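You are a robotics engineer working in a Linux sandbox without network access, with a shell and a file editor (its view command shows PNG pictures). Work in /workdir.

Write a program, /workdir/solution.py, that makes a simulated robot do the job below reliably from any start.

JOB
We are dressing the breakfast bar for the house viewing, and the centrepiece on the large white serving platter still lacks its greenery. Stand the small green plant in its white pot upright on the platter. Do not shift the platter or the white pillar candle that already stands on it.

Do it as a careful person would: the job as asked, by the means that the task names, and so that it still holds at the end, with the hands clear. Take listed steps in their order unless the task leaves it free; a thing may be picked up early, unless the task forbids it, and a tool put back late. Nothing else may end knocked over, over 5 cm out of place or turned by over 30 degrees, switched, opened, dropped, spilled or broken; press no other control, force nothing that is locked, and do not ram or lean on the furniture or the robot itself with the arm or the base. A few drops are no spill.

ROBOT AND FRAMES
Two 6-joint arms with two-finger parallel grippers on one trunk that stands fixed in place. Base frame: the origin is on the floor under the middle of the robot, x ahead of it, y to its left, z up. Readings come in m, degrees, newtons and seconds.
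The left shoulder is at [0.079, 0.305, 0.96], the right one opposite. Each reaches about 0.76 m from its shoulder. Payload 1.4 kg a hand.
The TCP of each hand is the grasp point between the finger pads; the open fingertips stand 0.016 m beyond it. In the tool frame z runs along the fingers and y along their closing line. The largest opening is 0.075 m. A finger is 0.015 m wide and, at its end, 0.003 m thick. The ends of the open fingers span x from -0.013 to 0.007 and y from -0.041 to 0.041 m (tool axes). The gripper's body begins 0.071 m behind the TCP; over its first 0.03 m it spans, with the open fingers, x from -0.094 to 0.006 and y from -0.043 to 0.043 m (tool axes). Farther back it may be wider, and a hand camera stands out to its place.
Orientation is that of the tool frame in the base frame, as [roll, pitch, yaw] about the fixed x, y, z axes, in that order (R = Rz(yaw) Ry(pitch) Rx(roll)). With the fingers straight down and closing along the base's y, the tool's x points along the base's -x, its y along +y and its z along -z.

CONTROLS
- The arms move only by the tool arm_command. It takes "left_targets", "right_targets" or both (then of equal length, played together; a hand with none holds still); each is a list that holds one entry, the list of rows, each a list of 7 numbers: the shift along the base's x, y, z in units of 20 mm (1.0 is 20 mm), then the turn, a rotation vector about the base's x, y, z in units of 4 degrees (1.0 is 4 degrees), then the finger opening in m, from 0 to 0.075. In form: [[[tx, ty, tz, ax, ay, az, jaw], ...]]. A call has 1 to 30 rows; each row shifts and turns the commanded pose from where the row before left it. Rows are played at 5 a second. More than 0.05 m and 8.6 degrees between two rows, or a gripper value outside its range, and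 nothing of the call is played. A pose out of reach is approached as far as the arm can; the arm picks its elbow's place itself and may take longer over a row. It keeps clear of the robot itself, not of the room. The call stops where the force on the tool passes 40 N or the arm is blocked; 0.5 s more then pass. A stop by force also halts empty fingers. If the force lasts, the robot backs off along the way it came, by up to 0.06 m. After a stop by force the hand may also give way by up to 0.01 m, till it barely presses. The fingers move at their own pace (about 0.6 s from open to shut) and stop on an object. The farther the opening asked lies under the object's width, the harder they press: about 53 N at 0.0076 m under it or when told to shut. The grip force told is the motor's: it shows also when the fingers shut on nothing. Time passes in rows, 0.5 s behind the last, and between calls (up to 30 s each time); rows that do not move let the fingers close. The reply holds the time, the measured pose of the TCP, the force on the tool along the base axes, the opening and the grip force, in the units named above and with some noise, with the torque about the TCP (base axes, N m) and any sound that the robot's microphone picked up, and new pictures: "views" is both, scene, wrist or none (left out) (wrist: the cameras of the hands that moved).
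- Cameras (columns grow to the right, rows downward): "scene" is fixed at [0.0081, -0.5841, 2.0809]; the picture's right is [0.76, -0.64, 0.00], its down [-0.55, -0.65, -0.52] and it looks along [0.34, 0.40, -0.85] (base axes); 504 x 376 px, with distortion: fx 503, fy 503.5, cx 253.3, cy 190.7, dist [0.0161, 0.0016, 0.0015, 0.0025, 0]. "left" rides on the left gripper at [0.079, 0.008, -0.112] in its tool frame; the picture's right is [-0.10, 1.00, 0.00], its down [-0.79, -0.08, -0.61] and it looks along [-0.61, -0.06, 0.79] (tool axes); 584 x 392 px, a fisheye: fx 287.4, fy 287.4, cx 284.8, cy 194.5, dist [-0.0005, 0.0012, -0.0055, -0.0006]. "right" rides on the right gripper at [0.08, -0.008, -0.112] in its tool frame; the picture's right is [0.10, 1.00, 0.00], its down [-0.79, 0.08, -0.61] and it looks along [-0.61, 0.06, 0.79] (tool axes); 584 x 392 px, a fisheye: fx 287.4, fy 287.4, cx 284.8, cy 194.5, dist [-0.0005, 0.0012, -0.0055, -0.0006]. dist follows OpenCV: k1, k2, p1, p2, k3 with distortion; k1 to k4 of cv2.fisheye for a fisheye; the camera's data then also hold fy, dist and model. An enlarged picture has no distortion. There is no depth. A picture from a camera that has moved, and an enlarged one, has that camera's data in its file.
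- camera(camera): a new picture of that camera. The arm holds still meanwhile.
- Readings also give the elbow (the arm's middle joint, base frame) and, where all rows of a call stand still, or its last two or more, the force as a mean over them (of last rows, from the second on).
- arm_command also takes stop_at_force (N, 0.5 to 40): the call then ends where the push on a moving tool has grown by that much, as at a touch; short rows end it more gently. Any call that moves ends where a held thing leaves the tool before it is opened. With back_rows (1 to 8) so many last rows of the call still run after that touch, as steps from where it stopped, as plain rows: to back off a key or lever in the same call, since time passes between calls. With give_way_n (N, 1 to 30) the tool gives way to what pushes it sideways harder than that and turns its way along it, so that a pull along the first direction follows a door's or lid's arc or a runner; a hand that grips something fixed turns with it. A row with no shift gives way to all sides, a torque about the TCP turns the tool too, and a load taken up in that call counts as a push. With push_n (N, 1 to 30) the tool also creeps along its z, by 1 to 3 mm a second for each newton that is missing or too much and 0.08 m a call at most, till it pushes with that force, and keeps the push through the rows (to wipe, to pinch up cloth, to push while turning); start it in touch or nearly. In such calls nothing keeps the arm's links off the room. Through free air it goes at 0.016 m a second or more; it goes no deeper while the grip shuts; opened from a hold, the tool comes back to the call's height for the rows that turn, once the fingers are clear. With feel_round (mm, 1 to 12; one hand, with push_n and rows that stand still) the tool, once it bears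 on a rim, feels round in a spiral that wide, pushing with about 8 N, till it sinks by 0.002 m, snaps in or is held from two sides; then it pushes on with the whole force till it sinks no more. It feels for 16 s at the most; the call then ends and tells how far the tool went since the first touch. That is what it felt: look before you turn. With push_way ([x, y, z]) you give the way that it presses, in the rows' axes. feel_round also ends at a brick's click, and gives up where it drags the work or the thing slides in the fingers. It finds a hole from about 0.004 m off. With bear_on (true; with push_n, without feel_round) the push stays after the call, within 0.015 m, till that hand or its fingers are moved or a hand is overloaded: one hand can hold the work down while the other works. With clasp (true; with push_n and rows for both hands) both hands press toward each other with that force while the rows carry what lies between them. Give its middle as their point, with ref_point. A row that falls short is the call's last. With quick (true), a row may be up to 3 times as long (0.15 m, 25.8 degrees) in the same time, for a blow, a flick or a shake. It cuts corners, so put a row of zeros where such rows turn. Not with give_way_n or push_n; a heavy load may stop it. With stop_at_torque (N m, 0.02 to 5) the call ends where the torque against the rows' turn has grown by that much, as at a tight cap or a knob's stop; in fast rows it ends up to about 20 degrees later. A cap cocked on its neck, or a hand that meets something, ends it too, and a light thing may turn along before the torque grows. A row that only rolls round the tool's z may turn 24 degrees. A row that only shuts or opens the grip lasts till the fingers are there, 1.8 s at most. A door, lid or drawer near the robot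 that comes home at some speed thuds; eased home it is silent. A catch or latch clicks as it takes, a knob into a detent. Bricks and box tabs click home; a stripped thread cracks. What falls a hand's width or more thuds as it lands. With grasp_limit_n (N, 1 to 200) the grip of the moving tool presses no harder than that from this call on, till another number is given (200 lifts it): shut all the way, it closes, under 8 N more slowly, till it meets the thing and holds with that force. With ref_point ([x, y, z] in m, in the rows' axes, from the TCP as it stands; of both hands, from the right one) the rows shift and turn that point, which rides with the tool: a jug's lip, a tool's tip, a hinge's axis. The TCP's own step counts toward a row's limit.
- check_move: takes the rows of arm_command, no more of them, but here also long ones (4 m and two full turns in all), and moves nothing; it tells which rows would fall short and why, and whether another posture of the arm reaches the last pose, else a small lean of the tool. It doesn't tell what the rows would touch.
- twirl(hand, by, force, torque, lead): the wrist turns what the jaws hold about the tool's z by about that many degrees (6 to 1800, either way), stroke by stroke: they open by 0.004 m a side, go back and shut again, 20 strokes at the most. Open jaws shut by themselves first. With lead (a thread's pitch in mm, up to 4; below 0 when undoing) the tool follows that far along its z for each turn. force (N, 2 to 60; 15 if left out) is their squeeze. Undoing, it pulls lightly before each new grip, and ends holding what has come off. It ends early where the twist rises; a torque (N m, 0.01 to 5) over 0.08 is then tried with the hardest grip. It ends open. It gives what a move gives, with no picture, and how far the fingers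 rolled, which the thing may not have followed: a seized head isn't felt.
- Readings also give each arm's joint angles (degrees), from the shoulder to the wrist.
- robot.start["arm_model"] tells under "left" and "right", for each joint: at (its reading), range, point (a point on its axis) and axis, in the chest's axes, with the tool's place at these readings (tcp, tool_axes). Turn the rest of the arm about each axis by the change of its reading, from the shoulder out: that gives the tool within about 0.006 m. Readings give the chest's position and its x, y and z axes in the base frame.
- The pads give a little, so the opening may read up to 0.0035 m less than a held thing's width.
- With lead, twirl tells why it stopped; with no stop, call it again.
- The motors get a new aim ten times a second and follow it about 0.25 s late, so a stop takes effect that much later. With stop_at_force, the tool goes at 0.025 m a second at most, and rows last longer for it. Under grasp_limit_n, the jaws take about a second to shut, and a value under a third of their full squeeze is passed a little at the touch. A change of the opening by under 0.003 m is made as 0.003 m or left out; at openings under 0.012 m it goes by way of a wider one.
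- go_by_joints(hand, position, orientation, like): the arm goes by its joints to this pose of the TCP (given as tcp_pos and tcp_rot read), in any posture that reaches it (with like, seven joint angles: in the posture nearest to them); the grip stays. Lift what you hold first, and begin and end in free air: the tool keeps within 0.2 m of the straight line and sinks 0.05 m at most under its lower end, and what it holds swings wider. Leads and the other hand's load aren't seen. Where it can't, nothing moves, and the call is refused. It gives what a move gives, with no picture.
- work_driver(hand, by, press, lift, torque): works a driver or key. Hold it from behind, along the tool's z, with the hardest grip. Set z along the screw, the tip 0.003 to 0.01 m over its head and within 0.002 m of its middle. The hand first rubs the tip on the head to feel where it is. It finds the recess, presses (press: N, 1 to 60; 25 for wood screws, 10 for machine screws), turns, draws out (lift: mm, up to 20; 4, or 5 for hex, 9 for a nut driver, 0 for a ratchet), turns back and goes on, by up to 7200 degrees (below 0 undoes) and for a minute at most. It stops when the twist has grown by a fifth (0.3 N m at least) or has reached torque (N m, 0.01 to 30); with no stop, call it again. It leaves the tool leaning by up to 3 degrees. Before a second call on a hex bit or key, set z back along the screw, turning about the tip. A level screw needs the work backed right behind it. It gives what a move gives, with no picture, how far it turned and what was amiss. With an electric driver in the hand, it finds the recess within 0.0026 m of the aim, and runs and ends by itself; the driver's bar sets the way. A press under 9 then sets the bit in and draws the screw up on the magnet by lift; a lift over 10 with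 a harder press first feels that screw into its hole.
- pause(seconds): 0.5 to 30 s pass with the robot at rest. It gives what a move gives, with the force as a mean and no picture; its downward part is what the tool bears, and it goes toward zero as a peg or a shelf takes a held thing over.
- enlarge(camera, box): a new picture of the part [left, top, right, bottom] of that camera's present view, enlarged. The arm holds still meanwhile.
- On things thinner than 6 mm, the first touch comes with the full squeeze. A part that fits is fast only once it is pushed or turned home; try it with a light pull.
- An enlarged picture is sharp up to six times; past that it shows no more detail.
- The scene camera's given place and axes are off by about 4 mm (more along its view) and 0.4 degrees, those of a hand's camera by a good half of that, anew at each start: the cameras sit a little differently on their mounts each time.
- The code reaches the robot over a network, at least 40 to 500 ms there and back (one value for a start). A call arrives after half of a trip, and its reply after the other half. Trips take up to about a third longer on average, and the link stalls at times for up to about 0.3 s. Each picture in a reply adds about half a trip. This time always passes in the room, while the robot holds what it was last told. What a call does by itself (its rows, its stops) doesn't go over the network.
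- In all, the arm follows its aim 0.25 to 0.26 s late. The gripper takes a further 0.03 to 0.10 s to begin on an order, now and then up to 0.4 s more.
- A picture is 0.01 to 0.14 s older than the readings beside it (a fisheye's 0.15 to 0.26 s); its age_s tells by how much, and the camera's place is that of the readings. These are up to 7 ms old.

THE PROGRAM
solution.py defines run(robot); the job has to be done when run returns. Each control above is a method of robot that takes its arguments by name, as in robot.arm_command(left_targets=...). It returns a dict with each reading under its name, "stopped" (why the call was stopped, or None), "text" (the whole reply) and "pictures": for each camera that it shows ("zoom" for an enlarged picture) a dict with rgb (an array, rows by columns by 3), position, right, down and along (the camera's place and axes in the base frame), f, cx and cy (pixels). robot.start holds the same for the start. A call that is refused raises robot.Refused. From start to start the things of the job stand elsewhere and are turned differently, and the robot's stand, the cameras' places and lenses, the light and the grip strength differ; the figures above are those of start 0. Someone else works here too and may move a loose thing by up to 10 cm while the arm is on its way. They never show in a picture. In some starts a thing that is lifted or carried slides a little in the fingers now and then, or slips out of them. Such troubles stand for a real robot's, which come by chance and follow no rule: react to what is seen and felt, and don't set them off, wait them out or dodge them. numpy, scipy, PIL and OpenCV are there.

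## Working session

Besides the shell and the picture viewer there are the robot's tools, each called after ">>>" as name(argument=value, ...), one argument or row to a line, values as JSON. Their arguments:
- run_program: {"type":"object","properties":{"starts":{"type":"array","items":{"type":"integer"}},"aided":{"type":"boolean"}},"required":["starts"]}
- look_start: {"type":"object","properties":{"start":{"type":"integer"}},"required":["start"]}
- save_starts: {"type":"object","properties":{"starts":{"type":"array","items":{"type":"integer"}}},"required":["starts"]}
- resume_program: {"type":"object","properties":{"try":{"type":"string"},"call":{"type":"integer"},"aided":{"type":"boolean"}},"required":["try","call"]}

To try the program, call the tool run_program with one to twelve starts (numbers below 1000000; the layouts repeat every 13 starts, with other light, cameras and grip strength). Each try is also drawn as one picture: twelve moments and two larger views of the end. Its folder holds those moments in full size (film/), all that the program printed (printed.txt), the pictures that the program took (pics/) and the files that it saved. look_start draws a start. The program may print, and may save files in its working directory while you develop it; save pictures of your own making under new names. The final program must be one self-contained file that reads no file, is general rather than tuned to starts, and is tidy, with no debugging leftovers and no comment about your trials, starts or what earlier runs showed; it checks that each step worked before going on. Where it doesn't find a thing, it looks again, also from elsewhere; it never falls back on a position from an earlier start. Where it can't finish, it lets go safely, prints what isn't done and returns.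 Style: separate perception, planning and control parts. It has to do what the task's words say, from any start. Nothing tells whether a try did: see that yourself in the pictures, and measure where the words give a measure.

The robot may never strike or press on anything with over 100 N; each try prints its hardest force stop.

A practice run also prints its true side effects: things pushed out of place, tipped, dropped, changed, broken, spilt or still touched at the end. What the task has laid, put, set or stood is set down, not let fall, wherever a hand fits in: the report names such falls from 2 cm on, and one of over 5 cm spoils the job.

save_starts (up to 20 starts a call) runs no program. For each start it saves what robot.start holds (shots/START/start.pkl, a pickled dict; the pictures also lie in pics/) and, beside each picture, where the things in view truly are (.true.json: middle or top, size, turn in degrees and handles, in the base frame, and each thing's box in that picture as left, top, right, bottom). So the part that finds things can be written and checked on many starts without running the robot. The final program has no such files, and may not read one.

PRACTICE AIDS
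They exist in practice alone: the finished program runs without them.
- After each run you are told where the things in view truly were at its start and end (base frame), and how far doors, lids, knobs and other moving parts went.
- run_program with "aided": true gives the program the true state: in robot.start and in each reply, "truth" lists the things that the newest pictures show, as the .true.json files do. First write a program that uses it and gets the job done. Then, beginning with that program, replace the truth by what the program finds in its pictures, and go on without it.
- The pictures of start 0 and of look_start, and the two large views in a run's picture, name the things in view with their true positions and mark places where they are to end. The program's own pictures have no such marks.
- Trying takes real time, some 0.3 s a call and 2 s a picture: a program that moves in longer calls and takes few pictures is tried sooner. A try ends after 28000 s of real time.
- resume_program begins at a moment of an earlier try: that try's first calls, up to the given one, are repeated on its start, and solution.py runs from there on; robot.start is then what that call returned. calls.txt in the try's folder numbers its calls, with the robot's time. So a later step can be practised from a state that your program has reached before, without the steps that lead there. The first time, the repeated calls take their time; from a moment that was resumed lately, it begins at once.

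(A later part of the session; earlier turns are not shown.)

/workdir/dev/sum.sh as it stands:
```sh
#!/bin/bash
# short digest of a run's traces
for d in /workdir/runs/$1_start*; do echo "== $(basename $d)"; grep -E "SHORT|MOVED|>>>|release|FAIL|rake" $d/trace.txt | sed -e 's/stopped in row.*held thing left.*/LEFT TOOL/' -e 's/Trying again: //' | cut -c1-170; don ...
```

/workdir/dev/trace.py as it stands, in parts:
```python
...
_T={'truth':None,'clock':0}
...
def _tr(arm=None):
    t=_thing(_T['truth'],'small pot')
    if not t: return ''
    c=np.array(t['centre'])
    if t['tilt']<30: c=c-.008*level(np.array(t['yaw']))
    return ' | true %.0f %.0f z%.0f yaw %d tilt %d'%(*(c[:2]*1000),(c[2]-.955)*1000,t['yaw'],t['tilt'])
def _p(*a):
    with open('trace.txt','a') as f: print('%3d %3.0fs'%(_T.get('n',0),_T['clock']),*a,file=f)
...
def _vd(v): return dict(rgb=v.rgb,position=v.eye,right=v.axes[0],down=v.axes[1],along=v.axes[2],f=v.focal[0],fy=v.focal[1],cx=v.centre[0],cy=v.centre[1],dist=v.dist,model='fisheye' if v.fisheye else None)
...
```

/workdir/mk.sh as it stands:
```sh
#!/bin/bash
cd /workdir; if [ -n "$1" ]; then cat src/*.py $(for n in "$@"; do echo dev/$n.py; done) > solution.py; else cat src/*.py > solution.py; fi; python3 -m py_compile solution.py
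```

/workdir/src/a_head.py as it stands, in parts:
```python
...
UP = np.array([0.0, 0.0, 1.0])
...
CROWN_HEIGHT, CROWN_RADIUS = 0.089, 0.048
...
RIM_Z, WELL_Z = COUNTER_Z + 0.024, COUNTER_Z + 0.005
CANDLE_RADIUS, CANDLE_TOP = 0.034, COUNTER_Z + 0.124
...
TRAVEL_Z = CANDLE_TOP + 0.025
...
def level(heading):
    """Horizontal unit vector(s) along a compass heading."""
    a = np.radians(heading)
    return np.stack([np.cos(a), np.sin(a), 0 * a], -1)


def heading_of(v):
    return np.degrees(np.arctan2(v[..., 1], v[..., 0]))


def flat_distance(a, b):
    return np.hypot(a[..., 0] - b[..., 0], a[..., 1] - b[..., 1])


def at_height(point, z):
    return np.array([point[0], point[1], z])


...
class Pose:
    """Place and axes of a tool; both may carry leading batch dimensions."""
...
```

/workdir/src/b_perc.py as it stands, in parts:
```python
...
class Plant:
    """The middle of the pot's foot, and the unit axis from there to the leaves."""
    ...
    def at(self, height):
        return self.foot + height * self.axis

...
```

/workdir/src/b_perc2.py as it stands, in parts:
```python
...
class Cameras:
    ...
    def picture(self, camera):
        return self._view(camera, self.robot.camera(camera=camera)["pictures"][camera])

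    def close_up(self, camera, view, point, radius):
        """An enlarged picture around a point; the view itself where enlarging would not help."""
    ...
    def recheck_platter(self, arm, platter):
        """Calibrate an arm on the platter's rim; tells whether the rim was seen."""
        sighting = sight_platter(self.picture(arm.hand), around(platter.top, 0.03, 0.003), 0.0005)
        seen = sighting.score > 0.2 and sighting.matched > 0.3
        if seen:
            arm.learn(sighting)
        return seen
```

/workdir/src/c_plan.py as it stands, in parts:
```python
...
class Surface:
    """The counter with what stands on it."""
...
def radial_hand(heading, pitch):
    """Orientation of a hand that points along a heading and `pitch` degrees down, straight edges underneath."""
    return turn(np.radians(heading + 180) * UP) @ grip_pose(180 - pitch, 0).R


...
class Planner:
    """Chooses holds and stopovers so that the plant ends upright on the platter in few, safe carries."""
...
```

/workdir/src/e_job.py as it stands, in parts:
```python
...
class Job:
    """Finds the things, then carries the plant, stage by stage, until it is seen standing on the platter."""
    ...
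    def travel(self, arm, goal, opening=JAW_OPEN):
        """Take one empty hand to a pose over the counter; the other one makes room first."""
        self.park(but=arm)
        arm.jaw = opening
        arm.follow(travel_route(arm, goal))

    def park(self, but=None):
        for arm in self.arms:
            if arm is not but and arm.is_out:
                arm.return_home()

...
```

>>> run_program(
  starts=[184,185,186,187,188,189,190,191,192,193,195,196],
  aided=true,
)

```text
start 184: the program ran to its end; ended at 267 s after 149 calls; force stops 0; side effects: none; picture: runs/040_start184/film.png
truly, at the start (base frame, m): small pot plant middle [0.42, 0.138, 0.955], turned -64.0 degrees; serving platter middle [0.52, -0.12, 0.912], turned -90.0 degrees; pillar candle middle [0.52, -0.168, 0.964], turned -90.0 degrees; tealight middle [0.61, 0.24, 0.908], turned -90.0 degrees; coaster middle [0.61, 0.36, 0.903], turned -90.0 degrees; teaspoon middle [0.665, 0.51, 0.907], turned -82.0 degrees
truly, at the end (base frame, m): small pot plant middle [0.504, -0.058, 0.96], turned 160.0 degrees; serving platter middle [0.52, -0.12, 0.912], turned -90.0 degrees; pillar candle middle [0.52, -0.168, 0.964], turned -90.0 degrees; tealight middle [0.61, 0.24, 0.908], turned -90.0 degrees
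Trying again: the plant is not where it was seen.
Done: the plant stands on the platter.

start 185: the program ran to its end; ended at 102 s after 46 calls; force stops 0; side effects: none; picture: runs/040_start185/film.png
truly, at the start (base frame, m): small pot plant middle [0.443, 0.053, 0.955], turned -173.0 degrees; serving platter middle [0.57, -0.22, 0.912], turned -90.0 degrees; pillar candle middle [0.57, -0.268, 0.964], turned -90.0 degrees; coaster middle [0.66, 0.26, 0.903], turned -90.0 degrees; teaspoon middle [0.715, 0.41, 0.907], turned -82.0 degrees; tealight middle [0.66, 0.14, 0.908], turned -90.0 degrees
truly, at the end (base frame, m): small pot plant middle [0.53, -0.169, 0.96], turned 150.0 degrees; serving platter middle [0.57, -0.22, 0.912], turned -90.0 degrees; pillar candle middle [0.57, -0.268, 0.964], turned -90.0 degrees
Done: the plant stands on the platter.

start 186: the program ran to its end; ended at 96 s after 48 calls; force stops 0; side effects: none; picture: runs/040_start186/film.png
truly, at the start (base frame, m): small pot plant middle [0.488, 0.301, 0.955], turned -138.0 degrees; serving platter middle [0.57, -0.07, 0.912], turned -90.0 degrees; pillar candle middle [0.57, -0.118, 0.964], turned -90.0 degrees; coaster middle [0.66, 0.41, 0.903], turned -90.0 degrees; bar cupboard left door middle [0.388, 0.744, 0.492], turned to 0.0 degrees (shut 0.0, open 92.0)
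truly, at the end (base frame, m): small pot plant middle [0.536, -0.023, 0.96], turned -160.0 degrees; serving platter middle [0.57, -0.07, 0.912], turned -90.0 degrees; pillar candle middle [0.57, -0.118, 0.964], turned -90.0 degrees
truly, parts that move: bar cupboard left door turns from 0 (shut) to 92 (open) degrees: 0 at the start, 0 to 0 on the way, 0 at the end
Done: the plant stands on the platter.

start 187: the program ran to its end; ended at 175 s after 88 calls; force stops 0; side effects: none; picture: runs/040_start187/film.png
truly, at the start (base frame, m): small pot plant middle [0.479, 0.115, 0.955], turned 0.0 degrees; serving platter middle [0.57, -0.17, 0.912], turned -90.0 degrees; pillar candle middle [0.57, -0.218, 0.964], turned -90.0 degrees; coaster middle [0.66, 0.31, 0.903], turned -90.0 degrees; tealight middle [0.66, 0.19, 0.908], turned -90.0 degrees; teaspoon middle [0.715, 0.46, 0.907], turned -82.0 degrees; bar cupboard right door middle [0.388, 0.194, 0.492], turned to 0.0 degrees (shut 0.0, open 92.0)
truly, at the end (base frame, m): small pot plant middle [0.569, -0.127, 0.96], turned -23.0 degrees; serving platter middle [0.57, -0.17, 0.912], turned -90.0 degrees; pillar candle middle [0.57, -0.218, 0.964], turned -90.0 degrees
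truly, parts that move: bar cupboard right door turns from 0 (shut) to 92 (open) degrees: 0 at the start, 0 to 0 on the way, 0 at the end
Trying again: the plant is not where it was seen.
Done: the plant stands on the platter.

start 188: the program ran to its end; ended at 148 s after 79 calls; force stops 0; side effects: none; picture: runs/040_start188/film.png
truly, at the start (base frame, m): small pot plant middle [0.548, 0.048, 0.955], turned 170.0 degrees; serving platter middle [0.52, -0.22, 0.912], turned -90.0 degrees; pillar candle middle [0.52, -0.268, 0.964], turned -90.0 degrees; coaster middle [0.61, 0.26, 0.903], turned -90.0 degrees; tealight middle [0.61, 0.14, 0.908], turned -90.0 degrees; teaspoon middle [0.665, 0.41, 0.907], turned -82.0 degrees
truly, at the end (base frame, m): small pot plant middle [0.495, -0.171, 0.96], turned 148.0 degrees; serving platter middle [0.52, -0.22, 0.912], turned -90.0 degrees; pillar candle middle [0.52, -0.268, 0.964], turned -90.0 degrees; coaster middle [0.61, 0.26, 0.903], turned -90.0 degrees; teaspoon middle [0.665, 0.41, 0.907], turned -82.0 degrees; tealight middle [0.61, 0.14, 0.908], turned -90.0 degrees
Done: the plant stands on the platter.

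start 189: the program ran to its end; ended at 137 s after 78 calls; force stops 0; side effects: none; picture: runs/040_start189/film.png
truly, at the start (base frame, m): small pot plant middle [0.547, 0.161, 0.955], turned 84.0 degrees; serving platter middle [0.57, -0.17, 0.912], turned -90.0 degrees; pillar candle middle [0.57, -0.218, 0.964], turned -90.0 degrees; tealight middle [0.66, 0.19, 0.908], turned -90.0 degrees; coaster middle [0.66, 0.31, 0.903], turned -90.0 degrees; bar cupboard right door middle [0.388, 0.194, 0.492], turned to 0.0 degrees (shut 0.0, open 92.0)
truly, at the end (base frame, m): small pot plant middle [0.558, -0.112, 0.96], turned 56.0 degrees; serving platter middle [0.57, -0.17, 0.912], turned -90.0 degrees; pillar candle middle [0.57, -0.218, 0.964], turned -90.0 degrees; coaster middle [0.66, 0.31, 0.903], turned -90.0 degrees; tealight middle [0.66, 0.19, 0.908], turned -90.0 degrees
truly, parts that move: bar cupboard right door turns from 0 (shut) to 92 (open) degrees: 0 at the start, 0 to 0 on the way, 0 at the end
Done: the plant stands on the platter.

start 190: the program ran to its end; ended at 92 s after 46 calls; force stops 0; side effects: none; picture: runs/040_start190/film.png
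truly, at the start (base frame, m): small pot plant middle [0.481, 0.025, 0.955], turned -147.0 degrees; serving platter middle [0.57, -0.22, 0.912], turned -90.0 degrees; pillar candle middle [0.57, -0.268, 0.964], turned -90.0 degrees; coaster middle [0.66, 0.26, 0.903], turned -90.0 degrees; teaspoon middle [0.715, 0.41, 0.907], turned -82.0 degrees; tealight middle [0.66, 0.14, 0.908], turned -90.0 degrees
truly, at the end (base frame, m): small pot plant middle [0.535, -0.181, 0.96], turned -168.0 degrees; serving platter middle [0.57, -0.22, 0.912], turned -90.0 degrees; pillar candle middle [0.57, -0.268, 0.964], turned -90.0 degrees
Done: the plant stands on the platter.

start 191: the program ran to its end; ended at 178 s after 80 calls; force stops 0; side effects: none; picture: runs/040_start191/film.png
truly, at the start (base frame, m): small pot plant middle [0.472, 0.019, 0.955], turned -92.0 degrees; serving platter middle [0.57, -0.27, 0.912], turned -90.0 degrees; pillar candle middle [0.57, -0.318, 0.964], turned -90.0 degrees; coaster middle [0.66, 0.21, 0.903], turned -90.0 degrees; teaspoon middle [0.715, 0.36, 0.907], turned -82.0 degrees; bar cupboard left door middle [0.388, 0.544, 0.492], turned to 0.0 degrees (shut 0.0, open 92.0)
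truly, at the end (base frame, m): small pot plant middle [0.551, -0.232, 0.96], turned -116.0 degrees; serving platter middle [0.57, -0.27, 0.912], turned -90.0 degrees; pillar candle middle [0.57, -0.318, 0.964], turned -90.0 degrees
truly, parts that move: bar cupboard left door turns from 0 (shut) to 92 (open) degrees: 0 at the start, 0 to 0 on the way, 0 at the end
Done: the plant stands on the platter.

start 192: the program ran to its end; ended at 89 s after 49 calls; force stops 0; side effects: none; picture: runs/040_start192/film.png
truly, at the start (base frame, m): small pot plant middle [0.433, 0.135, 0.955], turned 95.0 degrees; serving platter middle [0.57, -0.12, 0.912], turned -90.0 degrees; pillar candle middle [0.57, -0.168, 0.964], turned -90.0 degrees; coaster middle [0.66, 0.36, 0.903], turned -90.0 degrees; tealight middle [0.66, 0.24, 0.908], turned -90.0 degrees; bar cupboard right door middle [0.388, 0.244, 0.492], turned to 0.0 degrees (shut 0.0, open 92.0); teaspoon middle [0.715, 0.51, 0.907], turned -82.0 degrees
truly, at the end (base frame, m): small pot plant middle [0.56, -0.068, 0.96], turned 74.0 degrees; serving platter middle [0.57, -0.12, 0.912], turned -90.0 degrees; pillar candle middle [0.57, -0.168, 0.964], turned -90.0 degrees
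truly, parts that move: bar cupboard right door turns from 0 (shut) to 92 (open) degrees: 0 at the start, 0 to 0 on the way, 0 at the end
Done: the plant stands on the platter.

start 193: the program ran to its end; ended at 144 s after 76 calls; force stops 0; side effects: none; picture: runs/040_start193/film.png
truly, at the start (base frame, m): small pot plant middle [0.515, 0.202, 0.955], turned -106.0 degrees; serving platter middle [0.57, -0.17, 0.912], turned -90.0 degrees; pillar candle middle [0.57, -0.218, 0.964], turned -90.0 degrees; coaster middle [0.66, 0.31, 0.903], turned -90.0 degrees; tealight middle [0.66, 0.19, 0.908], turned -90.0 degrees; teaspoon middle [0.715, 0.46, 0.907], turned -82.0 degrees; bar cupboard right door middle [0.388, 0.194, 0.492], turned to 0.0 degrees (shut 0.0, open 92.0)
truly, at the end (base frame, m): small pot plant middle [0.528, -0.128, 0.96], turned -148.0 degrees; serving platter middle [0.57, -0.17, 0.912], turned -90.0 degrees; pillar candle middle [0.57, -0.218, 0.964], turned -90.0 degrees
truly, parts that move: bar cupboard right door turns from 0 (shut) to 92 (open) degrees: 0 at the start, 0 to 0 on the way, 0 at the end
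Done: the plant stands on the platter.

start 195: the program ran to its end; ended at 170 s after 80 calls; force stops 0; side effects: none; picture: runs/040_start195/film.png
truly, at the start (base frame, m): small pot plant middle [0.641, 0.074, 0.955], turned 164.0 degrees; serving platter middle [0.57, -0.17, 0.912], turned -90.0 degrees; pillar candle middle [0.57, -0.218, 0.964], turned -90.0 degrees; coaster middle [0.66, 0.31, 0.903], turned -90.0 degrees; tealight middle [0.66, 0.19, 0.908], turned -90.0 degrees; teaspoon middle [0.715, 0.46, 0.907], turned -82.0 degrees; bar cupboard right door middle [0.388, 0.194, 0.492], turned to 0.0 degrees (shut 0.0, open 92.0)
truly, at the end (base frame, m): small pot plant middle [0.553, -0.113, 0.96], turned 114.0 degrees; serving platter middle [0.57, -0.17, 0.912], turned -90.0 degrees; pillar candle middle [0.57, -0.218, 0.964], turned -90.0 degrees
truly, parts that move: bar cupboard right door turns from 0 (shut) to 92 (open) degrees: 0 at the start, 0 to 0 on the way, 0 at the end
Done: the plant stands on the platter.

start 196: the program ran to its end; ended at 223 s after 98 calls; force stops 0; side effects: none; picture: runs/040_start196/film.png
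truly, at the start (base frame, m): small pot plant middle [0.669, 0.183, 0.955], turned -171.0 degrees; serving platter middle [0.57, -0.07, 0.912], turned -90.0 degrees; pillar candle middle [0.57, -0.118, 0.964], turned -90.0 degrees; coaster middle [0.66, 0.41, 0.903], turned -90.0 degrees; tealight middle [0.66, 0.29, 0.908], turned -90.0 degrees; bar cupboard right door middle [0.388, 0.294, 0.492], turned to 0.0 degrees (shut 0.0, open 92.0)
truly, at the end (base frame, m): small pot plant middle [0.547, -0.007, 0.962], turned 134.0 degrees; serving platter middle [0.57, -0.07, 0.912], turned -90.0 degrees; pillar candle middle [0.57, -0.118, 0.964], turned -90.0 degrees
truly, parts that move: bar cupboard right door turns from 0 (shut) to 92 (open) degrees: 0 at the start, 0 to 0 on the way, 0 at the end
Trying again: the plant is not where it was seen.
Done: the plant stands on the platter.
```

```bash
cd /workdir; dev/sum.sh 040; cat runs/040_start196/trace.txt | cut -c1-190 | tail -50
```

```text
== 040_start184
 11  21s >>> the plant is not where it was seen.
 40  71s release  | true 520 -66 z8 yaw -61 tilt 7 lag -0.8 F [0. 0. 0.]
 91 164s release  | true 427 108 z-19 yaw 26 tilt 73 lag -3.0 F [7. 3. 2.]
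137 237s release  | true 509 -70 z6 yaw 166 tilt 4 lag -3.7 F [ 5. -2.  1.]
149 267s >>> Done: the plant stands on the platter.
== 040_start185
 33  67s release  | true 546 -180 z8 yaw 158 tilt 7 lag 0.6 F [-0.  1.  0.]
 46 101s >>> Done: the plant stands on the platter.
== 040_start186
 34  58s release  | true 544 -28 z6 yaw -162 tilt 4 lag -8.7 F [ 8. -2.  0.]
 48  95s >>> Done: the plant stands on the platter.
== 040_start187
 14  30s >>> the plant is not where it was seen.
 40  80s release  | true 481 34 z-21 yaw 11 tilt 69 lag 3.7 F [-1.  1.  0.]
 75 145s release  | true 566 -128 z7 yaw -24 tilt 5 lag -2.8 F [ 1.  1. -0.]
 88 175s >>> Done: the plant stands on the platter.
== 040_start188
 30  51s release  | true 500 -7 z1 yaw 176 tilt 5 lag -1.0 F [-3.  5. -1.]
 66 118s release  | true 505 -180 z7 yaw 157 tilt 4 lag -1.4 F [-1. -1. -0.]
 79 148s >>> Done: the plant stands on the platter.
== 040_start189
 28  45s release  | true 465 74 z1 yaw 68 tilt 3 lag 3.3 F [2. 0. 1.]
 65 107s release  | true 561 -127 z8 yaw 52 tilt 7 lag -2.2 F [0. 0. 1.]
 78 137s >>> Done: the plant stands on the platter.
== 040_start190
 33  60s release  | true 549 -180 z6 yaw -169 tilt 1 lag -0.4 F [-1. -0.  0.]
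 46  91s >>> Done: the plant stands on the platter.
== 040_start191
 32  73s release  | true 468 -54 z-4 yaw -150 tilt 95 lag 9.8 F [0. 0. 2.]
 65 144s release  | true 557 -228 z5 yaw -114 tilt 2 lag 8.3 F [-1.  2.  1.]
 80 177s >>> Done: the plant stands on the platter.
== 040_start192
 36  58s release  | true 560 -81 z12 yaw 70 tilt 1 lag -1.1 F [-1.  0. -0.]
 49  89s >>> Done: the plant stands on the platter.
== 040_start193
 25  45s release  | true 482 78 z0 yaw -128 tilt 1 lag 2.7 F [ 0. -0.  2.]
 63 114s release  | true 543 -130 z9 yaw -153 tilt 7 lag 0.2 F [-1.  0. -0.]
 76 144s >>> Done: the plant stands on the platter.
== 040_start195
 34  64s release  | true 502 34 z3 yaw 145 tilt 9 lag 0.3 F [-0.  0. -0.]
 67 136s release  | true 566 -129 z10 yaw 118 tilt 1 lag -5.1 F [ 1.  2. -0.]
 80 169s >>> Done: the plant stands on the platter.
== 040_start196
 11  25s >>> the plant is not where it was seen.
 53 130s release  | true 470 189 z-20 yaw 179 tilt 74 lag 13.2 F [-3.  0.  3.]
 86 190s release  | true 559 -29 z21 yaw 137 tilt 16 lag -11.4 F [ 8. -2.  0.]
 98 222s >>> Done: the plant stands on the platter.
 50 123s update gap 49.3 dz 0.0 tilt 90
 50 123s put [lean -38 h 40 s -3] room 18 estz 17 l lean -32 h 42 s -7 hd -81 roll -4 slack 30 cost 29.9 (469 207) tilt 83/-90
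 53 130s sight_crown [ -5.5 -28.2  -4.1] w0.56 h0.25 | true 470 189 z-20 yaw 179 tilt 74
 53 130s update gap 49.3 dz 0.0 tilt 86
 53 130s release  | true 470 189 z-20 yaw 179 tilt 74 lag 13.2 F [-3.  0.  3.]
 54 132s set_jaw gap 56.3
 56 136s set_jaw gap 74.9
 61 148s sight_plant 0.92 0.98 n32 (482 180) tilt 75/-83 | true 477 189 z-20 yaw -180 tilt 76
 61 148s pick l lean 34 h 41 s 4 hd 57 roll -14 slack 9 cost 14.8 (482 180) tilt 75/-83
 61 148s pick l lean 34 h 41 s 4 hd 57 roll -14 slack 9 cost 14.8 (482 180) tilt 75/-83
 65 162s sight_plant 0.82 0.86 n5 (483 180) tilt 75/-85 | true 477 189 z-20 yaw -180 tilt 76
 65 162s learn [ 0.6  0.2  0.2  0.2  0.2 -0.5] [ 0.8 -4.4]
 65 162s pick l lean 34 h 41 s 4 hd 56 roll -14 slack 10 cost 13.5 (483 180) tilt 75/-85
 67 167s sight_crown [-12.1   1.1   7.9] w0.82 h0.70 | true 477 189 z-20 yaw -180 tilt 76
 68 169s settle miss [ 0.4 -1.   0.6] 0.4 F [-0. -1.  1.]
 69 172s set_jaw gap 54.2
 70 172s sight_crown [-5.3  2.3  8. ] w0.81 h0.77 | true 470 186 z-20 yaw 178 tilt 76
 70 172s __init__ firm True
 70 172s put [lean 33 h 41 s 2] room -14 estz -23 l lean 42 h 54 s -5 hd -89 roll -4 slack 3 cost 8.1 (555 -26) tilt 0/0
 72 174s sight_crown [-6.7  2.5  7.8] w0.82 h0.77 | true 468 186 z10 yaw 175 tilt 77
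 72 174s update gap 53.6 dz 0.0 tilt 76
 72 174s put [lean 33 h 41 s 2] room 19 estz 9 l lean 42 h 54 s -5 hd -89 roll -4 slack 3 cost 8.1 (555 -26) tilt 0/0
 74 177s sight_crown [-5.9  3.5  3.9] w0.84 h0.76 | true 504 109 z18 yaw 164 tilt 62
 74 177s update gap 51.8 dz 0.0 tilt 57
 74 177s put [lean 31 h 41 s 2] room 15 estz 14 l lean 40 h 54 s -5 hd -89 roll -4 slack 3 cost 9.2 (555 -26) tilt 0/0
 76 180s sight_platter 0.36 0.43 [569.2 -77.8]
 76 180s learn [ 0.6  0.2  0.2  0.2  0.2 -0.5] [ 0.8 -4.4]
 77 180s sight_crown [-5.4  4.5  2. ] w0.86 h0.75 | true 528 45 z48 yaw 153 tilt 43
 77 180s update gap 51.8 dz 0.0 tilt 38
 77 180s put [lean 31 h 41 s 2] room 19 estz 43 l lean 40 h 54 s -5 hd -89 roll -4 slack 3 cost 9.1 (555 -26) tilt 0/0
 79 184s sight_platter 0.66 0.90 [569.2 -77.8]
 79 184s learn [ 0.4 -0.1  0.1  0.6  0.1 -0.9] [ 3.8 -1.6]
 80 184s sight_crown [-4.9  6.4  1. ] w0.86 h0.75 | true 553 -10 z43 yaw 144 tilt 24
 80 184s update gap 51.8 dz 2.2 tilt 19
 80 184s put [lean 31 h 42 s 4] room 23 estz 39 l lean 40 h 55 s -3 hd -89 roll -4 slack 3 cost 8.0 (562 -24) tilt 0/0
 82 187s sight_platter 0.69 0.76 [569.2 -77.8]
 82 187s learn [ 0.4 -0.2  0.   0.8  0.2 -0.9] [ 4.1 -1.6]
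 83 187s sight_crown [-4.7  6.4  0.3] w0.86 h0.75 | true 559 -27 z43 yaw 140 tilt 15
 83 187s update gap 51.8 dz 3.0 tilt 11
 83 187s put [lean 31 h 42 s 5] room 22 estz 40 l lean 40 h 55 s -2 hd -89 roll -4 slack 3 cost 7.5 (562 -24) tilt 0/0
 86 190s sight_crown [-4.4  5.5  0.4] w0.88 h0.76 | true 559 -29 z21 yaw 137 tilt 16
 86 190s update gap 51.1 dz 3.0 tilt 9
 86 190s release  | true 559 -29 z21 yaw 137 tilt 16 lag -11.4 F [ 8. -2.  0.]
 87 192s set_jaw gap 58.1
 89 198s set_jaw gap 74.9
 93 211s sight_platter 0.84 0.90 [569.2 -77.7]
 93 211s learn [ 0.3 -0.3  0.1  1.5  0.2 -1.7] [ 7.3 -5.1]
 94 211s sight_crown [-8.6 -0.9 -9.3] w0.89 h0.59 | true 553 -13 z7 yaw 134 tilt 7
 98 222s sight_crown [-18.2   3.9  -0.5] w0.93 h0.58 | true 553 -13 z7 yaw 134 tilt 7
 98 222s >>> Done: the plant stands on the platter.
```

```bash
cd /workdir; for d in runs/0[2-4]*_start*; do [ -f $d/trace.txt ] || continue; grep -q "Done:" $d/trace.txt || continue; l=$(grep "| true" $d/trace.txt | tail -1 | sed 's/.*| true//'); p=$(grep -m1 sight_platter $d/trace.txt | sed 's/.*\[//'); echo "$(basename $d) $l"; done | awk '{print $NF}' | sort -n | uniq -c; for d in runs/0[1-4]*_start*; do [ -f $d/trace.txt ] || continue; grep -q "Done:" $d/trace.txt || continue; l=$(grep "| true" $d/trace.txt | tail -1 | sed 's/.*| true//'); echo "$(basename $d) $l"; done | awk '$NF>0'; ls runs/040_start196 | head -80; cat runs/040_start196/printed.txt
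```

```text
     69 0
      1 7
040_start196  553 -13 z7 yaw 134 tilt 7
calls.txt
dump.pkl
film
film.png
ov011_01.png
ov019_02.png
ov022_03.png
ov065_04.png
ov065_05.png
ov076_06.png
ov079_07.png
ov082_08.png
ov093_09.png
pics
printed.txt
solution.py
trace.txt
Trying again: the plant is not where it was seen.
Done: the plant stands on the platter.
```

```bash
cd /workdir; for d in runs/040_start*; do echo "== $d"; grep -m2 sight_platter $d/trace.txt | tail -1; grep -E " put " $d/trace.txt | tail -1 | cut -c1-150;  grep release $d/trace.txt | tail -1; grep "| true" $d/trace.txt | tail -1 | sed 's/.*| true//'; done
```

```text
== runs/040_start184
  4   5s sight_platter 0.93 0.92 [ 524.6 -114.8]
134 234s put [lean 38 h 38 s 8] room 21 estz 34 l lean 44 h 47 s 4 hd -96 roll -4 slack 9 cost 4.2 (518 -61) tilt 0/0
137 237s release  | true 509 -70 z6 yaw 166 tilt 4 lag -3.7 F [ 5. -2.  1.]
 512 -61 z5 yaw 160 tilt 0
== runs/040_start185
  4   7s sight_platter 0.93 0.91 [ 565.1 -229. ]
 30  62s put [lean 41 h 49 s 6] room 24 estz 32 r lean 44 h 50 s 4 hd -52 roll 0 slack 18 cost 0.6 (538 -182) tilt 0/0
 33  67s release  | true 546 -180 z8 yaw 158 tilt 7 lag 0.6 F [-0.  1.  0.]
 537 -173 z5 yaw 150 tilt 0
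== runs/040_start186
  4   6s sight_platter 1.00 1.00 [569.3 -75.5]
 31  54s put [lean 41 h 47 s 6] room 22 estz 30 l lean 44 h 49 s 3 hd -88 roll -4 slack 5 cost 2.4 (549 -26) tilt 0/0
 34  58s release  | true 544 -28 z6 yaw -162 tilt 4 lag -8.7 F [ 8. -2.  0.]
 544 -20 z5 yaw -160 tilt 0
== runs/040_start187
  4   6s sight_platter 0.99 1.00 [ 578.3 -178.2]
 72 141s put [lean 36 h 37 s 10] room 22 estz 42 r lean 45 h 47 s 4 hd -44 roll 0 slack 15 cost 4.7 (564 -126) tilt 0/0
 75 145s release  | true 566 -128 z7 yaw -24 tilt 5 lag -2.8 F [ 1.  1. -0.]
 562 -124 z5 yaw -23 tilt 0
== runs/040_start188
  4   5s sight_platter 0.94 0.93 [ 527.6 -213.5]
 63 114s put [lean 39 h 51 s 7] room 19 estz 27 r lean 42 h 52 s 5 hd -52 roll 0 slack 28 cost 0.9 (507 -164) tilt 0/0
 66 118s release  | true 505 -180 z7 yaw 157 tilt 4 lag -1.4 F [-1. -1. -0.]
 502 -175 z5 yaw 148 tilt 0
== runs/040_start189
  4   6s sight_platter 0.95 1.00 [ 572.6 -176.7]
 62 104s put [lean 37 h 48 s 10] room 25 estz 36 r lean 43 h 51 s 5 hd -44 roll 0 slack 17 cost 1.5 (559 -125) tilt 0/0
 65 107s release  | true 561 -127 z8 yaw 52 tilt 7 lag -2.2 F [0. 0. 1.]
 554 -119 z5 yaw 56 tilt 0
== runs/040_start190
  4   6s sight_platter 0.86 0.98 [ 565.9 -220.4]
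 30  56s put [lean 39 h 49 s 8] room 21 estz 30 r lean 42 h 50 s 5 hd -52 roll 0 slack 22 cost 1.6 (539 -174) tilt 0/0
 33  60s release  | true 549 -180 z6 yaw -169 tilt 1 lag -0.4 F [-1. -0.  0.]
 543 -179 z5 yaw -168 tilt 0
== runs/040_start191
  4   6s sight_platter 0.96 0.91 [ 566.9 -260.7]
 62 139s put [lean 36 h 44 s 9] room 24 estz 32 r lean 42 h 47 s 4 hd -56 roll 0 slack 20 cost 2.6 (546 -211) tilt 0/0
 65 144s release  | true 557 -228 z5 yaw -114 tilt 2 lag 8.3 F [-1.  2.  1.]
 555 -225 z5 yaw -116 tilt 0
== runs/040_start192
  4   6s sight_platter 0.87 1.00 [ 564.1 -126.6]
 33  55s put [lean 39 h 49 s 8] room 19 estz 27 r lean 42 h 51 s 5 hd -40 roll 0 slack 18 cost 1.0 (543 -77) tilt 0/0
 36  58s release  | true 560 -81 z12 yaw 70 tilt 1 lag -1.1 F [-1.  0. -0.]
 558 -76 z5 yaw 74 tilt 0
== runs/040_start193
  4   6s sight_platter 0.92 0.77 [ 581.4 -180.4]
 60 110s put [lean 40 h 37 s 6] room 21 estz 29 r lean 46 h 42 s 2 hd -48 roll 0 slack 22 cost 2.1 (548 -138) tilt 0/0
 63 114s release  | true 543 -130 z9 yaw -153 tilt 7 lag 0.2 F [-1.  0. -0.]
 535 -124 z5 yaw -148 tilt 0
== runs/040_start195
  4   6s sight_platter 0.96 0.96 [ 559.1 -163. ]
 64 131s put [lean 42 h 44 s 7] room 26 estz 39 r lean 45 h 48 s 4 hd -44 roll 0 slack 16 cost 1.7 (545 -111) tilt 0/0
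 67 136s release  | true 566 -129 z10 yaw 118 tilt 1 lag -5.1 F [ 1.  2. -0.]
 556 -120 z5 yaw 114 tilt 0
== runs/040_start196
  4   6s sight_platter 0.92 0.92 [569.2 -77.8]
 83 187s put [lean 31 h 42 s 5] room 22 estz 40 l lean 40 h 55 s -2 hd -89 roll -4 slack 3 cost 7.5 (562 -24) tilt 0/0
 86 190s release  | true 559 -29 z21 yaw 137 tilt 16 lag -11.4 F [ 8. -2.  0.]
 553 -13 z7 yaw 134 tilt 7
```

View /workdir/runs/040_start196/film.png

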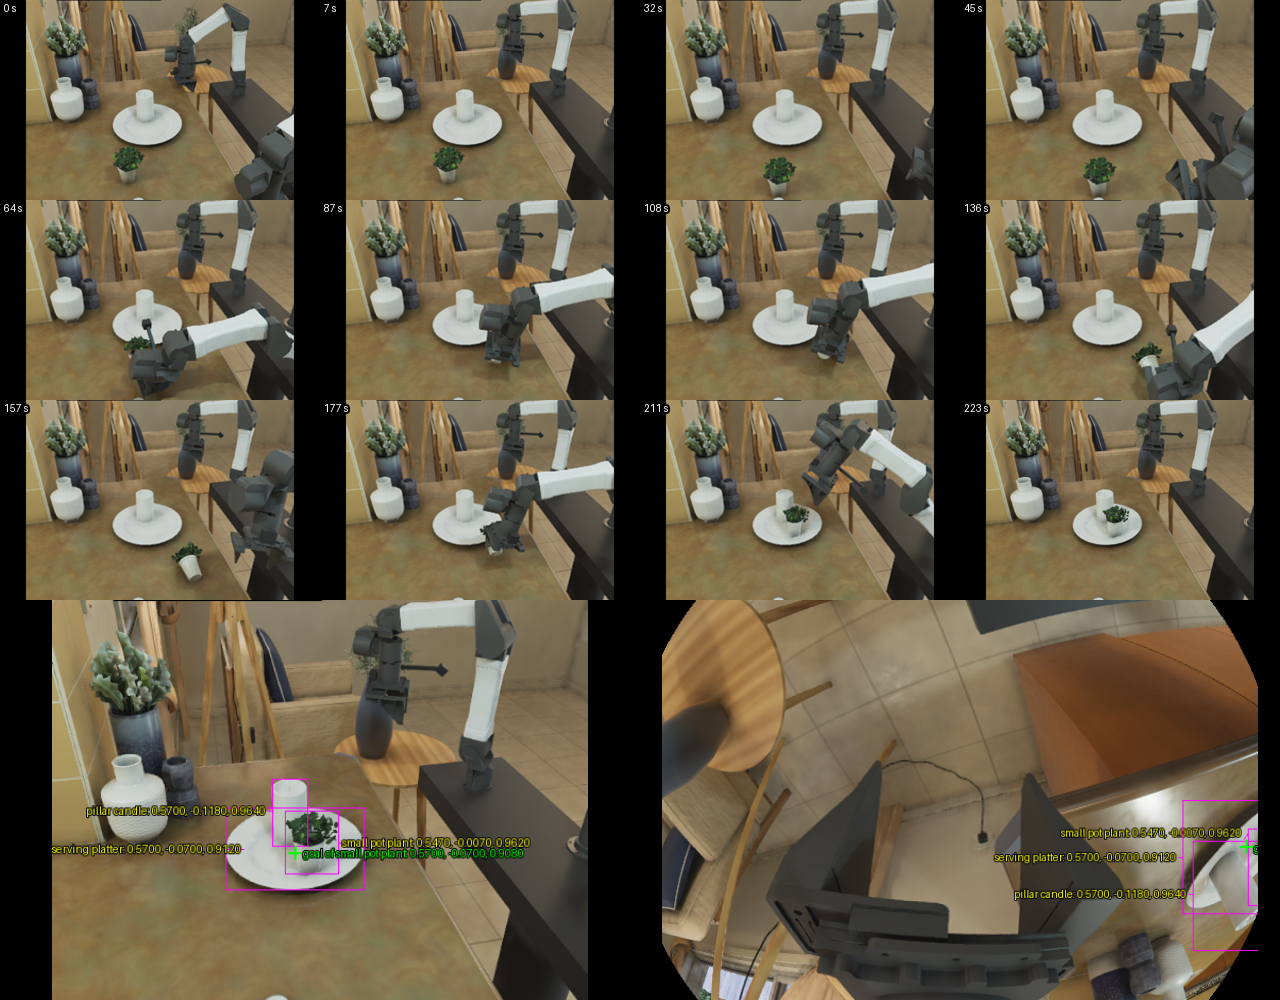

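```bash
cd /workdir; sed -n 80,140p dev/trace.py; cat dev/forcerake.py; cat > dev/rimdata.py <<'EOF'

_RAD=[0.052,0.064,0.068,0.072,0.058,0.076]
def _places(self):
    r=_RAD[int(abs(self.surface.platter.top[0]*1e5))%len(_RAD)]
    _p('radius',r)
    spots = at_height(self.surface.platter.top, WELL_Z+max(r-0.061,0)*0.5) + r * level(np.arange(0, 360, 7.5))
    room = flat_distance(spots, self.surface.candle.top) - CANDLE_RADIUS - CROWN_RADIUS-(r-0.054)
    return [Plant(spot, UP) for spot in spots[room > 0.004]], np.maximum(0.022 - room[room > 0.004], 0) / 0.005
Planner._platter_places=_places
Surface.is_served=lambda s,p: p.tilt<25 and flat_distance(p.foot,s.platter.top)<0.09
_R=[]
def _shot(j,arm,plant,kind):
    j.cameras.recheck_platter(arm,j.surface.platter)
    full=j.cameras.picture(arm.hand)
    v=j.cameras.close_up(arm.hand,full,plant.at(0.03),0.075)
    _R.append(dict(kind=kind,view=_vd(v),doubt=v._doubt,foot=plant.foot,axis=plant.axis,platter=j.surface.platter.top,candle=j.surface.candle.top,truth=_T['truth']))
    _p('shot',kind,_tr())
    pickle.dump(_R,open('rim.pkl','wb'))
def _confirm(j,plant):
    out=[a for a in j.arms if a.is_out]
    if out: _shot(j,out[0],plant,'near')
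    arm=j.arms[1]; root=arm.kinematics.root; h=heading_of(plant.foot-root)
    for back,pitch in ((0.2,80),(0.13,65)):
        j.travel(arm,Pose(at_height(root+(flat_distance(plant.foot,root)-back)*level(h),TRAVEL_Z+0.025),radial_hand(h,pitch)))
        _shot(j,arm,plant,'side%d'%pitch)
    j.park()
    return True
Job.confirm=_confirm
EOF
./mk.sh trace rimdata
```

```text
    _D.append(dict(kind=kind,n=_T.get('n',0),truth=_thing(_T['truth'],'small pot'),**k))
    with open('dump.pkl','ab') as f: pickle.dump(_D[-1],f)
_wrap(_G,'sight_crown',lambda r,v,p:_dump('crown',view=_vd(v),foot=p.foot,axis=p.axis))
_wrap(Load,'__init__',lambda r,l,*x:'firm %s'%l.is_firm)
_wrap(Planner,'rake',lambda r,s,p:str(r and '%s pitch %.0f hook %s pull %s'%(r.arm.hand[0],np.degrees(np.arcsin(-r.hook.R[2,2])),r.hook.p*1000,r.pull*1000))+_pl(p))
_wrap(Load,'update',lambda r,l,v:_dump('held',view=_vd(v),tool=(l.arm.pose.p,l.arm.pose.R),grip=(l.grip.p,l.grip.R),gap=l.arm.gap) or 'gap %.1f dz %.1f tilt %.0f'%(l.arm.gap*1000,(l.arm.pose_at(l.joints,0).p[2]-l.level)*1000,held_plant(l.arm.pose,l.grip).tilt))
_pl0=Arm.follow
def _play(a,*x,**k):
    try: _pl0(a,*x,**k)
    except Setback as e:
        r=_T['r']; h=a.hand
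        _p('FAIL aim',a.aim.p*1000,'q',np.degrees(a.kinematics.solve(a.aim)[0]),'got',a.reading.p*1000,'q',np.degrees(a.joints),'F',r[h+'_force'],str(e)[:50])
        raise
Arm.follow=_play

_dn=Job.draw_nearer
_F={'n':0}
_rh=radial_hand
def _force(j,plant):
    _F['n']+=1
    if _F['n']<=2:
        j.failed_picks=[j.planner.pick(plant)]*3 if j.planner.pick(plant) else []
        cap=(15,25,55)[int(abs(j.cameras.robot.start['left_force'][0]*10+j.cameras.robot.start['right_force'][1]*10))%3]
        _G['radial_hand']=lambda h,p:_rh(h,p if p>80 else min(p,cap))
    try: return _dn(j,plant)
    finally:
        _G['radial_hand']=_rh
        if _F['n']<=2: j.failed_picks=[]
Job.draw_nearer=_force
```

>>> run_program(
  starts=[197,198,199,200,201,202,203,204,205,206,211,212],
  aided=true,
)

```text
start 197: the program ran to its end; ended at 111 s after 59 calls; force stops 0; side effects: none; picture: runs/041_start197/film.png
truly, at the start (base frame, m): small pot plant middle [0.42, 0.138, 0.955], turned -64.0 degrees; serving platter middle [0.52, -0.12, 0.912], turned -90.0 degrees; pillar candle middle [0.52, -0.168, 0.964], turned -90.0 degrees; tealight middle [0.61, 0.24, 0.908], turned -90.0 degrees; coaster middle [0.61, 0.36, 0.903], turned -90.0 degrees; teaspoon middle [0.665, 0.51, 0.907], turned -82.0 degrees
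truly, at the end (base frame, m): small pot plant middle [0.502, -0.07, 0.96], turned -67.0 degrees; serving platter middle [0.52, -0.12, 0.912], turned -90.0 degrees; pillar candle middle [0.52, -0.168, 0.964], turned -90.0 degrees; coaster middle [0.61, 0.36, 0.903], turned -90.0 degrees; tealight middle [0.61, 0.24, 0.908], turned -90.0 degrees
Trying again: the plant is not where it was seen.
Done: the plant stands on the platter.

start 198: the program ran to its end; ended at 85 s after 50 calls; force stops 0; side effects: none; picture: runs/041_start198/film.png
truly, at the start (base frame, m): small pot plant middle [0.443, 0.053, 0.955], turned -173.0 degrees; serving platter middle [0.57, -0.22, 0.912], turned -90.0 degrees; pillar candle middle [0.57, -0.268, 0.964], turned -90.0 degrees; coaster middle [0.66, 0.26, 0.903], turned -90.0 degrees; teaspoon middle [0.715, 0.41, 0.907], turned -82.0 degrees; tealight middle [0.66, 0.14, 0.908], turned -90.0 degrees
truly, at the end (base frame, m): small pot plant middle [0.546, -0.169, 0.96], turned 154.0 degrees; serving platter middle [0.57, -0.22, 0.912], turned -90.0 degrees; pillar candle middle [0.57, -0.268, 0.964], turned -90.0 degrees
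Done: the plant stands on the platter.

start 199: the program ran to its end; ended at 188 s after 91 calls; force stops 0; side effects: none; picture: runs/041_start199/film.png
truly, at the start (base frame, m): small pot plant middle [0.488, 0.301, 0.955], turned -138.0 degrees; serving platter middle [0.57, -0.07, 0.912], turned -90.0 degrees; pillar candle middle [0.57, -0.118, 0.964], turned -90.0 degrees; coaster middle [0.66, 0.41, 0.903], turned -90.0 degrees; bar cupboard left door middle [0.388, 0.744, 0.492], turned to 0.0 degrees (shut 0.0, open 92.0)
truly, at the end (base frame, m): small pot plant middle [0.544, -0.016, 0.96], turned 135.0 degrees; serving platter middle [0.57, -0.07, 0.912], turned -90.0 degrees; pillar candle middle [0.57, -0.118, 0.964], turned -90.0 degrees
truly, parts that move: bar cupboard left door turns from 0 (shut) to 92 (open) degrees: 0 at the start, 0 to 0 on the way, 0 at the end
Trying again: the plant is not where it was seen.
Done: the plant stands on the platter.

start 200: the program ran to its end; ended at 87 s after 53 calls; force stops 0; side effects: none; picture: runs/041_start200/film.png
truly, at the start (base frame, m): small pot plant middle [0.479, 0.115, 0.955], turned 0.0 degrees; serving platter middle [0.57, -0.17, 0.912], turned -90.0 degrees; pillar candle middle [0.57, -0.218, 0.964], turned -90.0 degrees; coaster middle [0.66, 0.31, 0.903], turned -90.0 degrees; tealight middle [0.66, 0.19, 0.908], turned -90.0 degrees; teaspoon middle [0.715, 0.46, 0.907], turned -82.0 degrees; bar cupboard right door middle [0.388, 0.194, 0.492], turned to 0.0 degrees (shut 0.0, open 92.0)
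truly, at the end (base frame, m): small pot plant middle [0.561, -0.123, 0.96], turned -30.0 degrees; serving platter middle [0.57, -0.17, 0.912], turned -90.0 degrees; pillar candle middle [0.57, -0.218, 0.964], turned -90.0 degrees
truly, parts that move: bar cupboard right door turns from 0 (shut) to 92 (open) degrees: 0 at the start, 0 to 0 on the way, 0 at the end
Done: the plant stands on the platter.

start 201: the program ran to its end; ended at 89 s after 55 calls; force stops 0; side effects: none; picture: runs/041_start201/film.png
truly, at the start (base frame, m): small pot plant middle [0.548, 0.048, 0.955], turned 170.0 degrees; serving platter middle [0.52, -0.22, 0.912], turned -90.0 degrees; pillar candle middle [0.52, -0.268, 0.964], turned -90.0 degrees; coaster middle [0.61, 0.26, 0.903], turned -90.0 degrees; tealight middle [0.61, 0.14, 0.908], turned -90.0 degrees; teaspoon middle [0.665, 0.41, 0.907], turned -82.0 degrees
truly, at the end (base frame, m): small pot plant middle [0.516, -0.17, 0.96], turned 138.0 degrees; serving platter middle [0.52, -0.22, 0.912], turned -90.0 degrees; pillar candle middle [0.52, -0.268, 0.964], turned -90.0 degrees; coaster middle [0.61, 0.26, 0.903], turned -90.0 degrees; teaspoon middle [0.665, 0.41, 0.907], turned -82.0 degrees; tealight middle [0.61, 0.14, 0.908], turned -90.0 degrees
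Done: the plant stands on the platter.

start 202: the program ran to its end; ended at 259 s after 139 calls; force stops 0; side effects: none; picture: runs/041_start202/film.png
truly, at the start (base frame, m): small pot plant middle [0.547, 0.161, 0.955], turned 84.0 degrees; serving platter middle [0.57, -0.17, 0.912], turned -90.0 degrees; pillar candle middle [0.57, -0.218, 0.964], turned -90.0 degrees; tealight middle [0.66, 0.19, 0.908], turned -90.0 degrees; coaster middle [0.66, 0.31, 0.903], turned -90.0 degrees; bar cupboard right door middle [0.388, 0.194, 0.492], turned to 0.0 degrees (shut 0.0, open 92.0)
truly, at the end (base frame, m): small pot plant middle [0.529, -0.124, 0.96], turned -173.0 degrees; serving platter middle [0.57, -0.17, 0.912], turned -90.0 degrees; pillar candle middle [0.57, -0.218, 0.964], turned -90.0 degrees; coaster middle [0.66, 0.31, 0.903], turned -90.0 degrees; tealight middle [0.66, 0.19, 0.908], turned -90.0 degrees
truly, parts that move: bar cupboard right door turns from 0 (shut) to 92 (open) degrees: 0 at the start, 0 to 0 on the way, 0 at the end
Trying again: stopped in row 5 (right hand): the held thing left the tool; the commanded pose is now the measured one.
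Done: the plant stands on the platter.

start 203: the program ran to its end; ended at 82 s after 47 calls; force stops 0; side effects: none; picture: runs/041_start203/film.png
truly, at the start (base frame, m): small pot plant middle [0.481, 0.025, 0.955], turned -147.0 degrees; serving platter middle [0.57, -0.22, 0.912], turned -90.0 degrees; pillar candle middle [0.57, -0.268, 0.964], turned -90.0 degrees; coaster middle [0.66, 0.26, 0.903], turned -90.0 degrees; teaspoon middle [0.715, 0.41, 0.907], turned -82.0 degrees; tealight middle [0.66, 0.14, 0.908], turned -90.0 degrees
truly, at the end (base frame, m): small pot plant middle [0.535, -0.166, 0.96], turned -171.0 degrees; serving platter middle [0.57, -0.22, 0.912], turned -90.0 degrees; pillar candle middle [0.57, -0.268, 0.964], turned -90.0 degrees
Done: the plant stands on the platter.

start 204: the program ran to its end; ended at 127 s after 71 calls; force stops 0; side effects: none; picture: runs/041_start204/film.png
truly, at the start (base frame, m): small pot plant middle [0.472, 0.019, 0.955], turned -92.0 degrees; serving platter middle [0.57, -0.27, 0.912], turned -90.0 degrees; pillar candle middle [0.57, -0.318, 0.964], turned -90.0 degrees; coaster middle [0.66, 0.21, 0.903], turned -90.0 degrees; teaspoon middle [0.715, 0.36, 0.907], turned -82.0 degrees; bar cupboard left door middle [0.388, 0.544, 0.492], turned to 0.0 degrees (shut 0.0, open 92.0)
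truly, at the end (base frame, m): small pot plant middle [0.572, -0.217, 0.96], turned -158.0 degrees; serving platter middle [0.57, -0.27, 0.912], turned -90.0 degrees; pillar candle middle [0.57, -0.318, 0.964], turned -90.0 degrees
truly, parts that move: bar cupboard left door turns from 0 (shut) to 92 (open) degrees: 0 at the start, 0 to 0 on the way, 0 at the end
Trying again: stopped in row 1 (right hand): the held thing left the tool; the commanded pose is now the measured one.
Done: the plant stands on the platter.

start 205: the program ran to its end; ended at 85 s after 55 calls; force stops 0; side effects: none; picture: runs/041_start205/film.png
truly, at the start (base frame, m): small pot plant middle [0.433, 0.135, 0.955], turned 95.0 degrees; serving platter middle [0.57, -0.12, 0.912], turned -90.0 degrees; pillar candle middle [0.57, -0.168, 0.964], turned -90.0 degrees; coaster middle [0.66, 0.36, 0.903], turned -90.0 degrees; tealight middle [0.66, 0.24, 0.908], turned -90.0 degrees; bar cupboard right door middle [0.388, 0.244, 0.492], turned to 0.0 degrees (shut 0.0, open 92.0); teaspoon middle [0.715, 0.51, 0.907], turned -82.0 degrees
truly, at the end (base frame, m): small pot plant middle [0.55, -0.053, 0.96], turned 81.0 degrees; serving platter middle [0.57, -0.12, 0.912], turned -90.0 degrees; pillar candle middle [0.57, -0.168, 0.964], turned -90.0 degrees
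truly, parts that move: bar cupboard right door turns from 0 (shut) to 92 (open) degrees: 0 at the start, 0 to 0 on the way, 0 at the end
Done: the plant stands on the platter.

start 206: the program ran to its end; ended at 136 s after 77 calls; force stops 0; side effects: none; picture: runs/041_start206/film.png
truly, at the start (base frame, m): small pot plant middle [0.515, 0.202, 0.955], turned -106.0 degrees; serving platter middle [0.57, -0.17, 0.912], turned -90.0 degrees; pillar candle middle [0.57, -0.218, 0.964], turned -90.0 degrees; coaster middle [0.66, 0.31, 0.903], turned -90.0 degrees; tealight middle [0.66, 0.19, 0.908], turned -90.0 degrees; teaspoon middle [0.715, 0.46, 0.907], turned -82.0 degrees; bar cupboard right door middle [0.388, 0.194, 0.492], turned to 0.0 degrees (shut 0.0, open 92.0)
truly, at the end (base frame, m): small pot plant middle [0.554, -0.115, 0.96], turned -154.0 degrees; serving platter middle [0.57, -0.17, 0.912], turned -90.0 degrees; pillar candle middle [0.57, -0.218, 0.964], turned -90.0 degrees
truly, parts that move: bar cupboard right door turns from 0 (shut) to 92 (open) degrees: 0 at the start, 0 to 0 on the way, 0 at the end
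Done: the plant stands on the platter.

start 211: the program ran to its end; ended at 83 s after 50 calls; force stops 0; side effects: none; picture: runs/041_start211/film.png
truly, at the start (base frame, m): small pot plant middle [0.443, 0.053, 0.955], turned -173.0 degrees; serving platter middle [0.57, -0.22, 0.912], turned -90.0 degrees; pillar candle middle [0.57, -0.268, 0.964], turned -90.0 degrees; coaster middle [0.66, 0.26, 0.903], turned -90.0 degrees; teaspoon middle [0.715, 0.41, 0.907], turned -82.0 degrees; tealight middle [0.66, 0.14, 0.908], turned -90.0 degrees
truly, at the end (base frame, m): small pot plant middle [0.542, -0.157, 0.96], turned 146.0 degrees; serving platter middle [0.57, -0.22, 0.912], turned -90.0 degrees; pillar candle middle [0.57, -0.268, 0.964], turned -90.0 degrees
Done: the plant stands on the platter.

start 212: the program ran to its end; ended at 105 s after 55 calls; force stops 0; side effects: pot plant tipped; picture: runs/041_start212/film.png
truly, at the start (base frame, m): small pot plant middle [0.488, 0.301, 0.955], turned -138.0 degrees; serving platter middle [0.57, -0.07, 0.912], turned -90.0 degrees; pillar candle middle [0.57, -0.118, 0.964], turned -90.0 degrees; coaster middle [0.66, 0.41, 0.903], turned -90.0 degrees; bar cupboard left door middle [0.388, 0.744, 0.492], turned to 0.0 degrees (shut 0.0, open 92.0)
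truly, at the end (base frame, m): small pot plant middle [0.501, -0.064, 0.943], turned -165.0 degrees; serving platter middle [0.57, -0.07, 0.912], turned -90.0 degrees; pillar candle middle [0.57, -0.118, 0.964], turned -90.0 degrees
truly, parts that move: bar cupboard left door turns from 0 (shut) to 92 (open) degrees: 0 at the start, 0 to 0 on the way, 0 at the end
Done: the plant stands on the platter.
```

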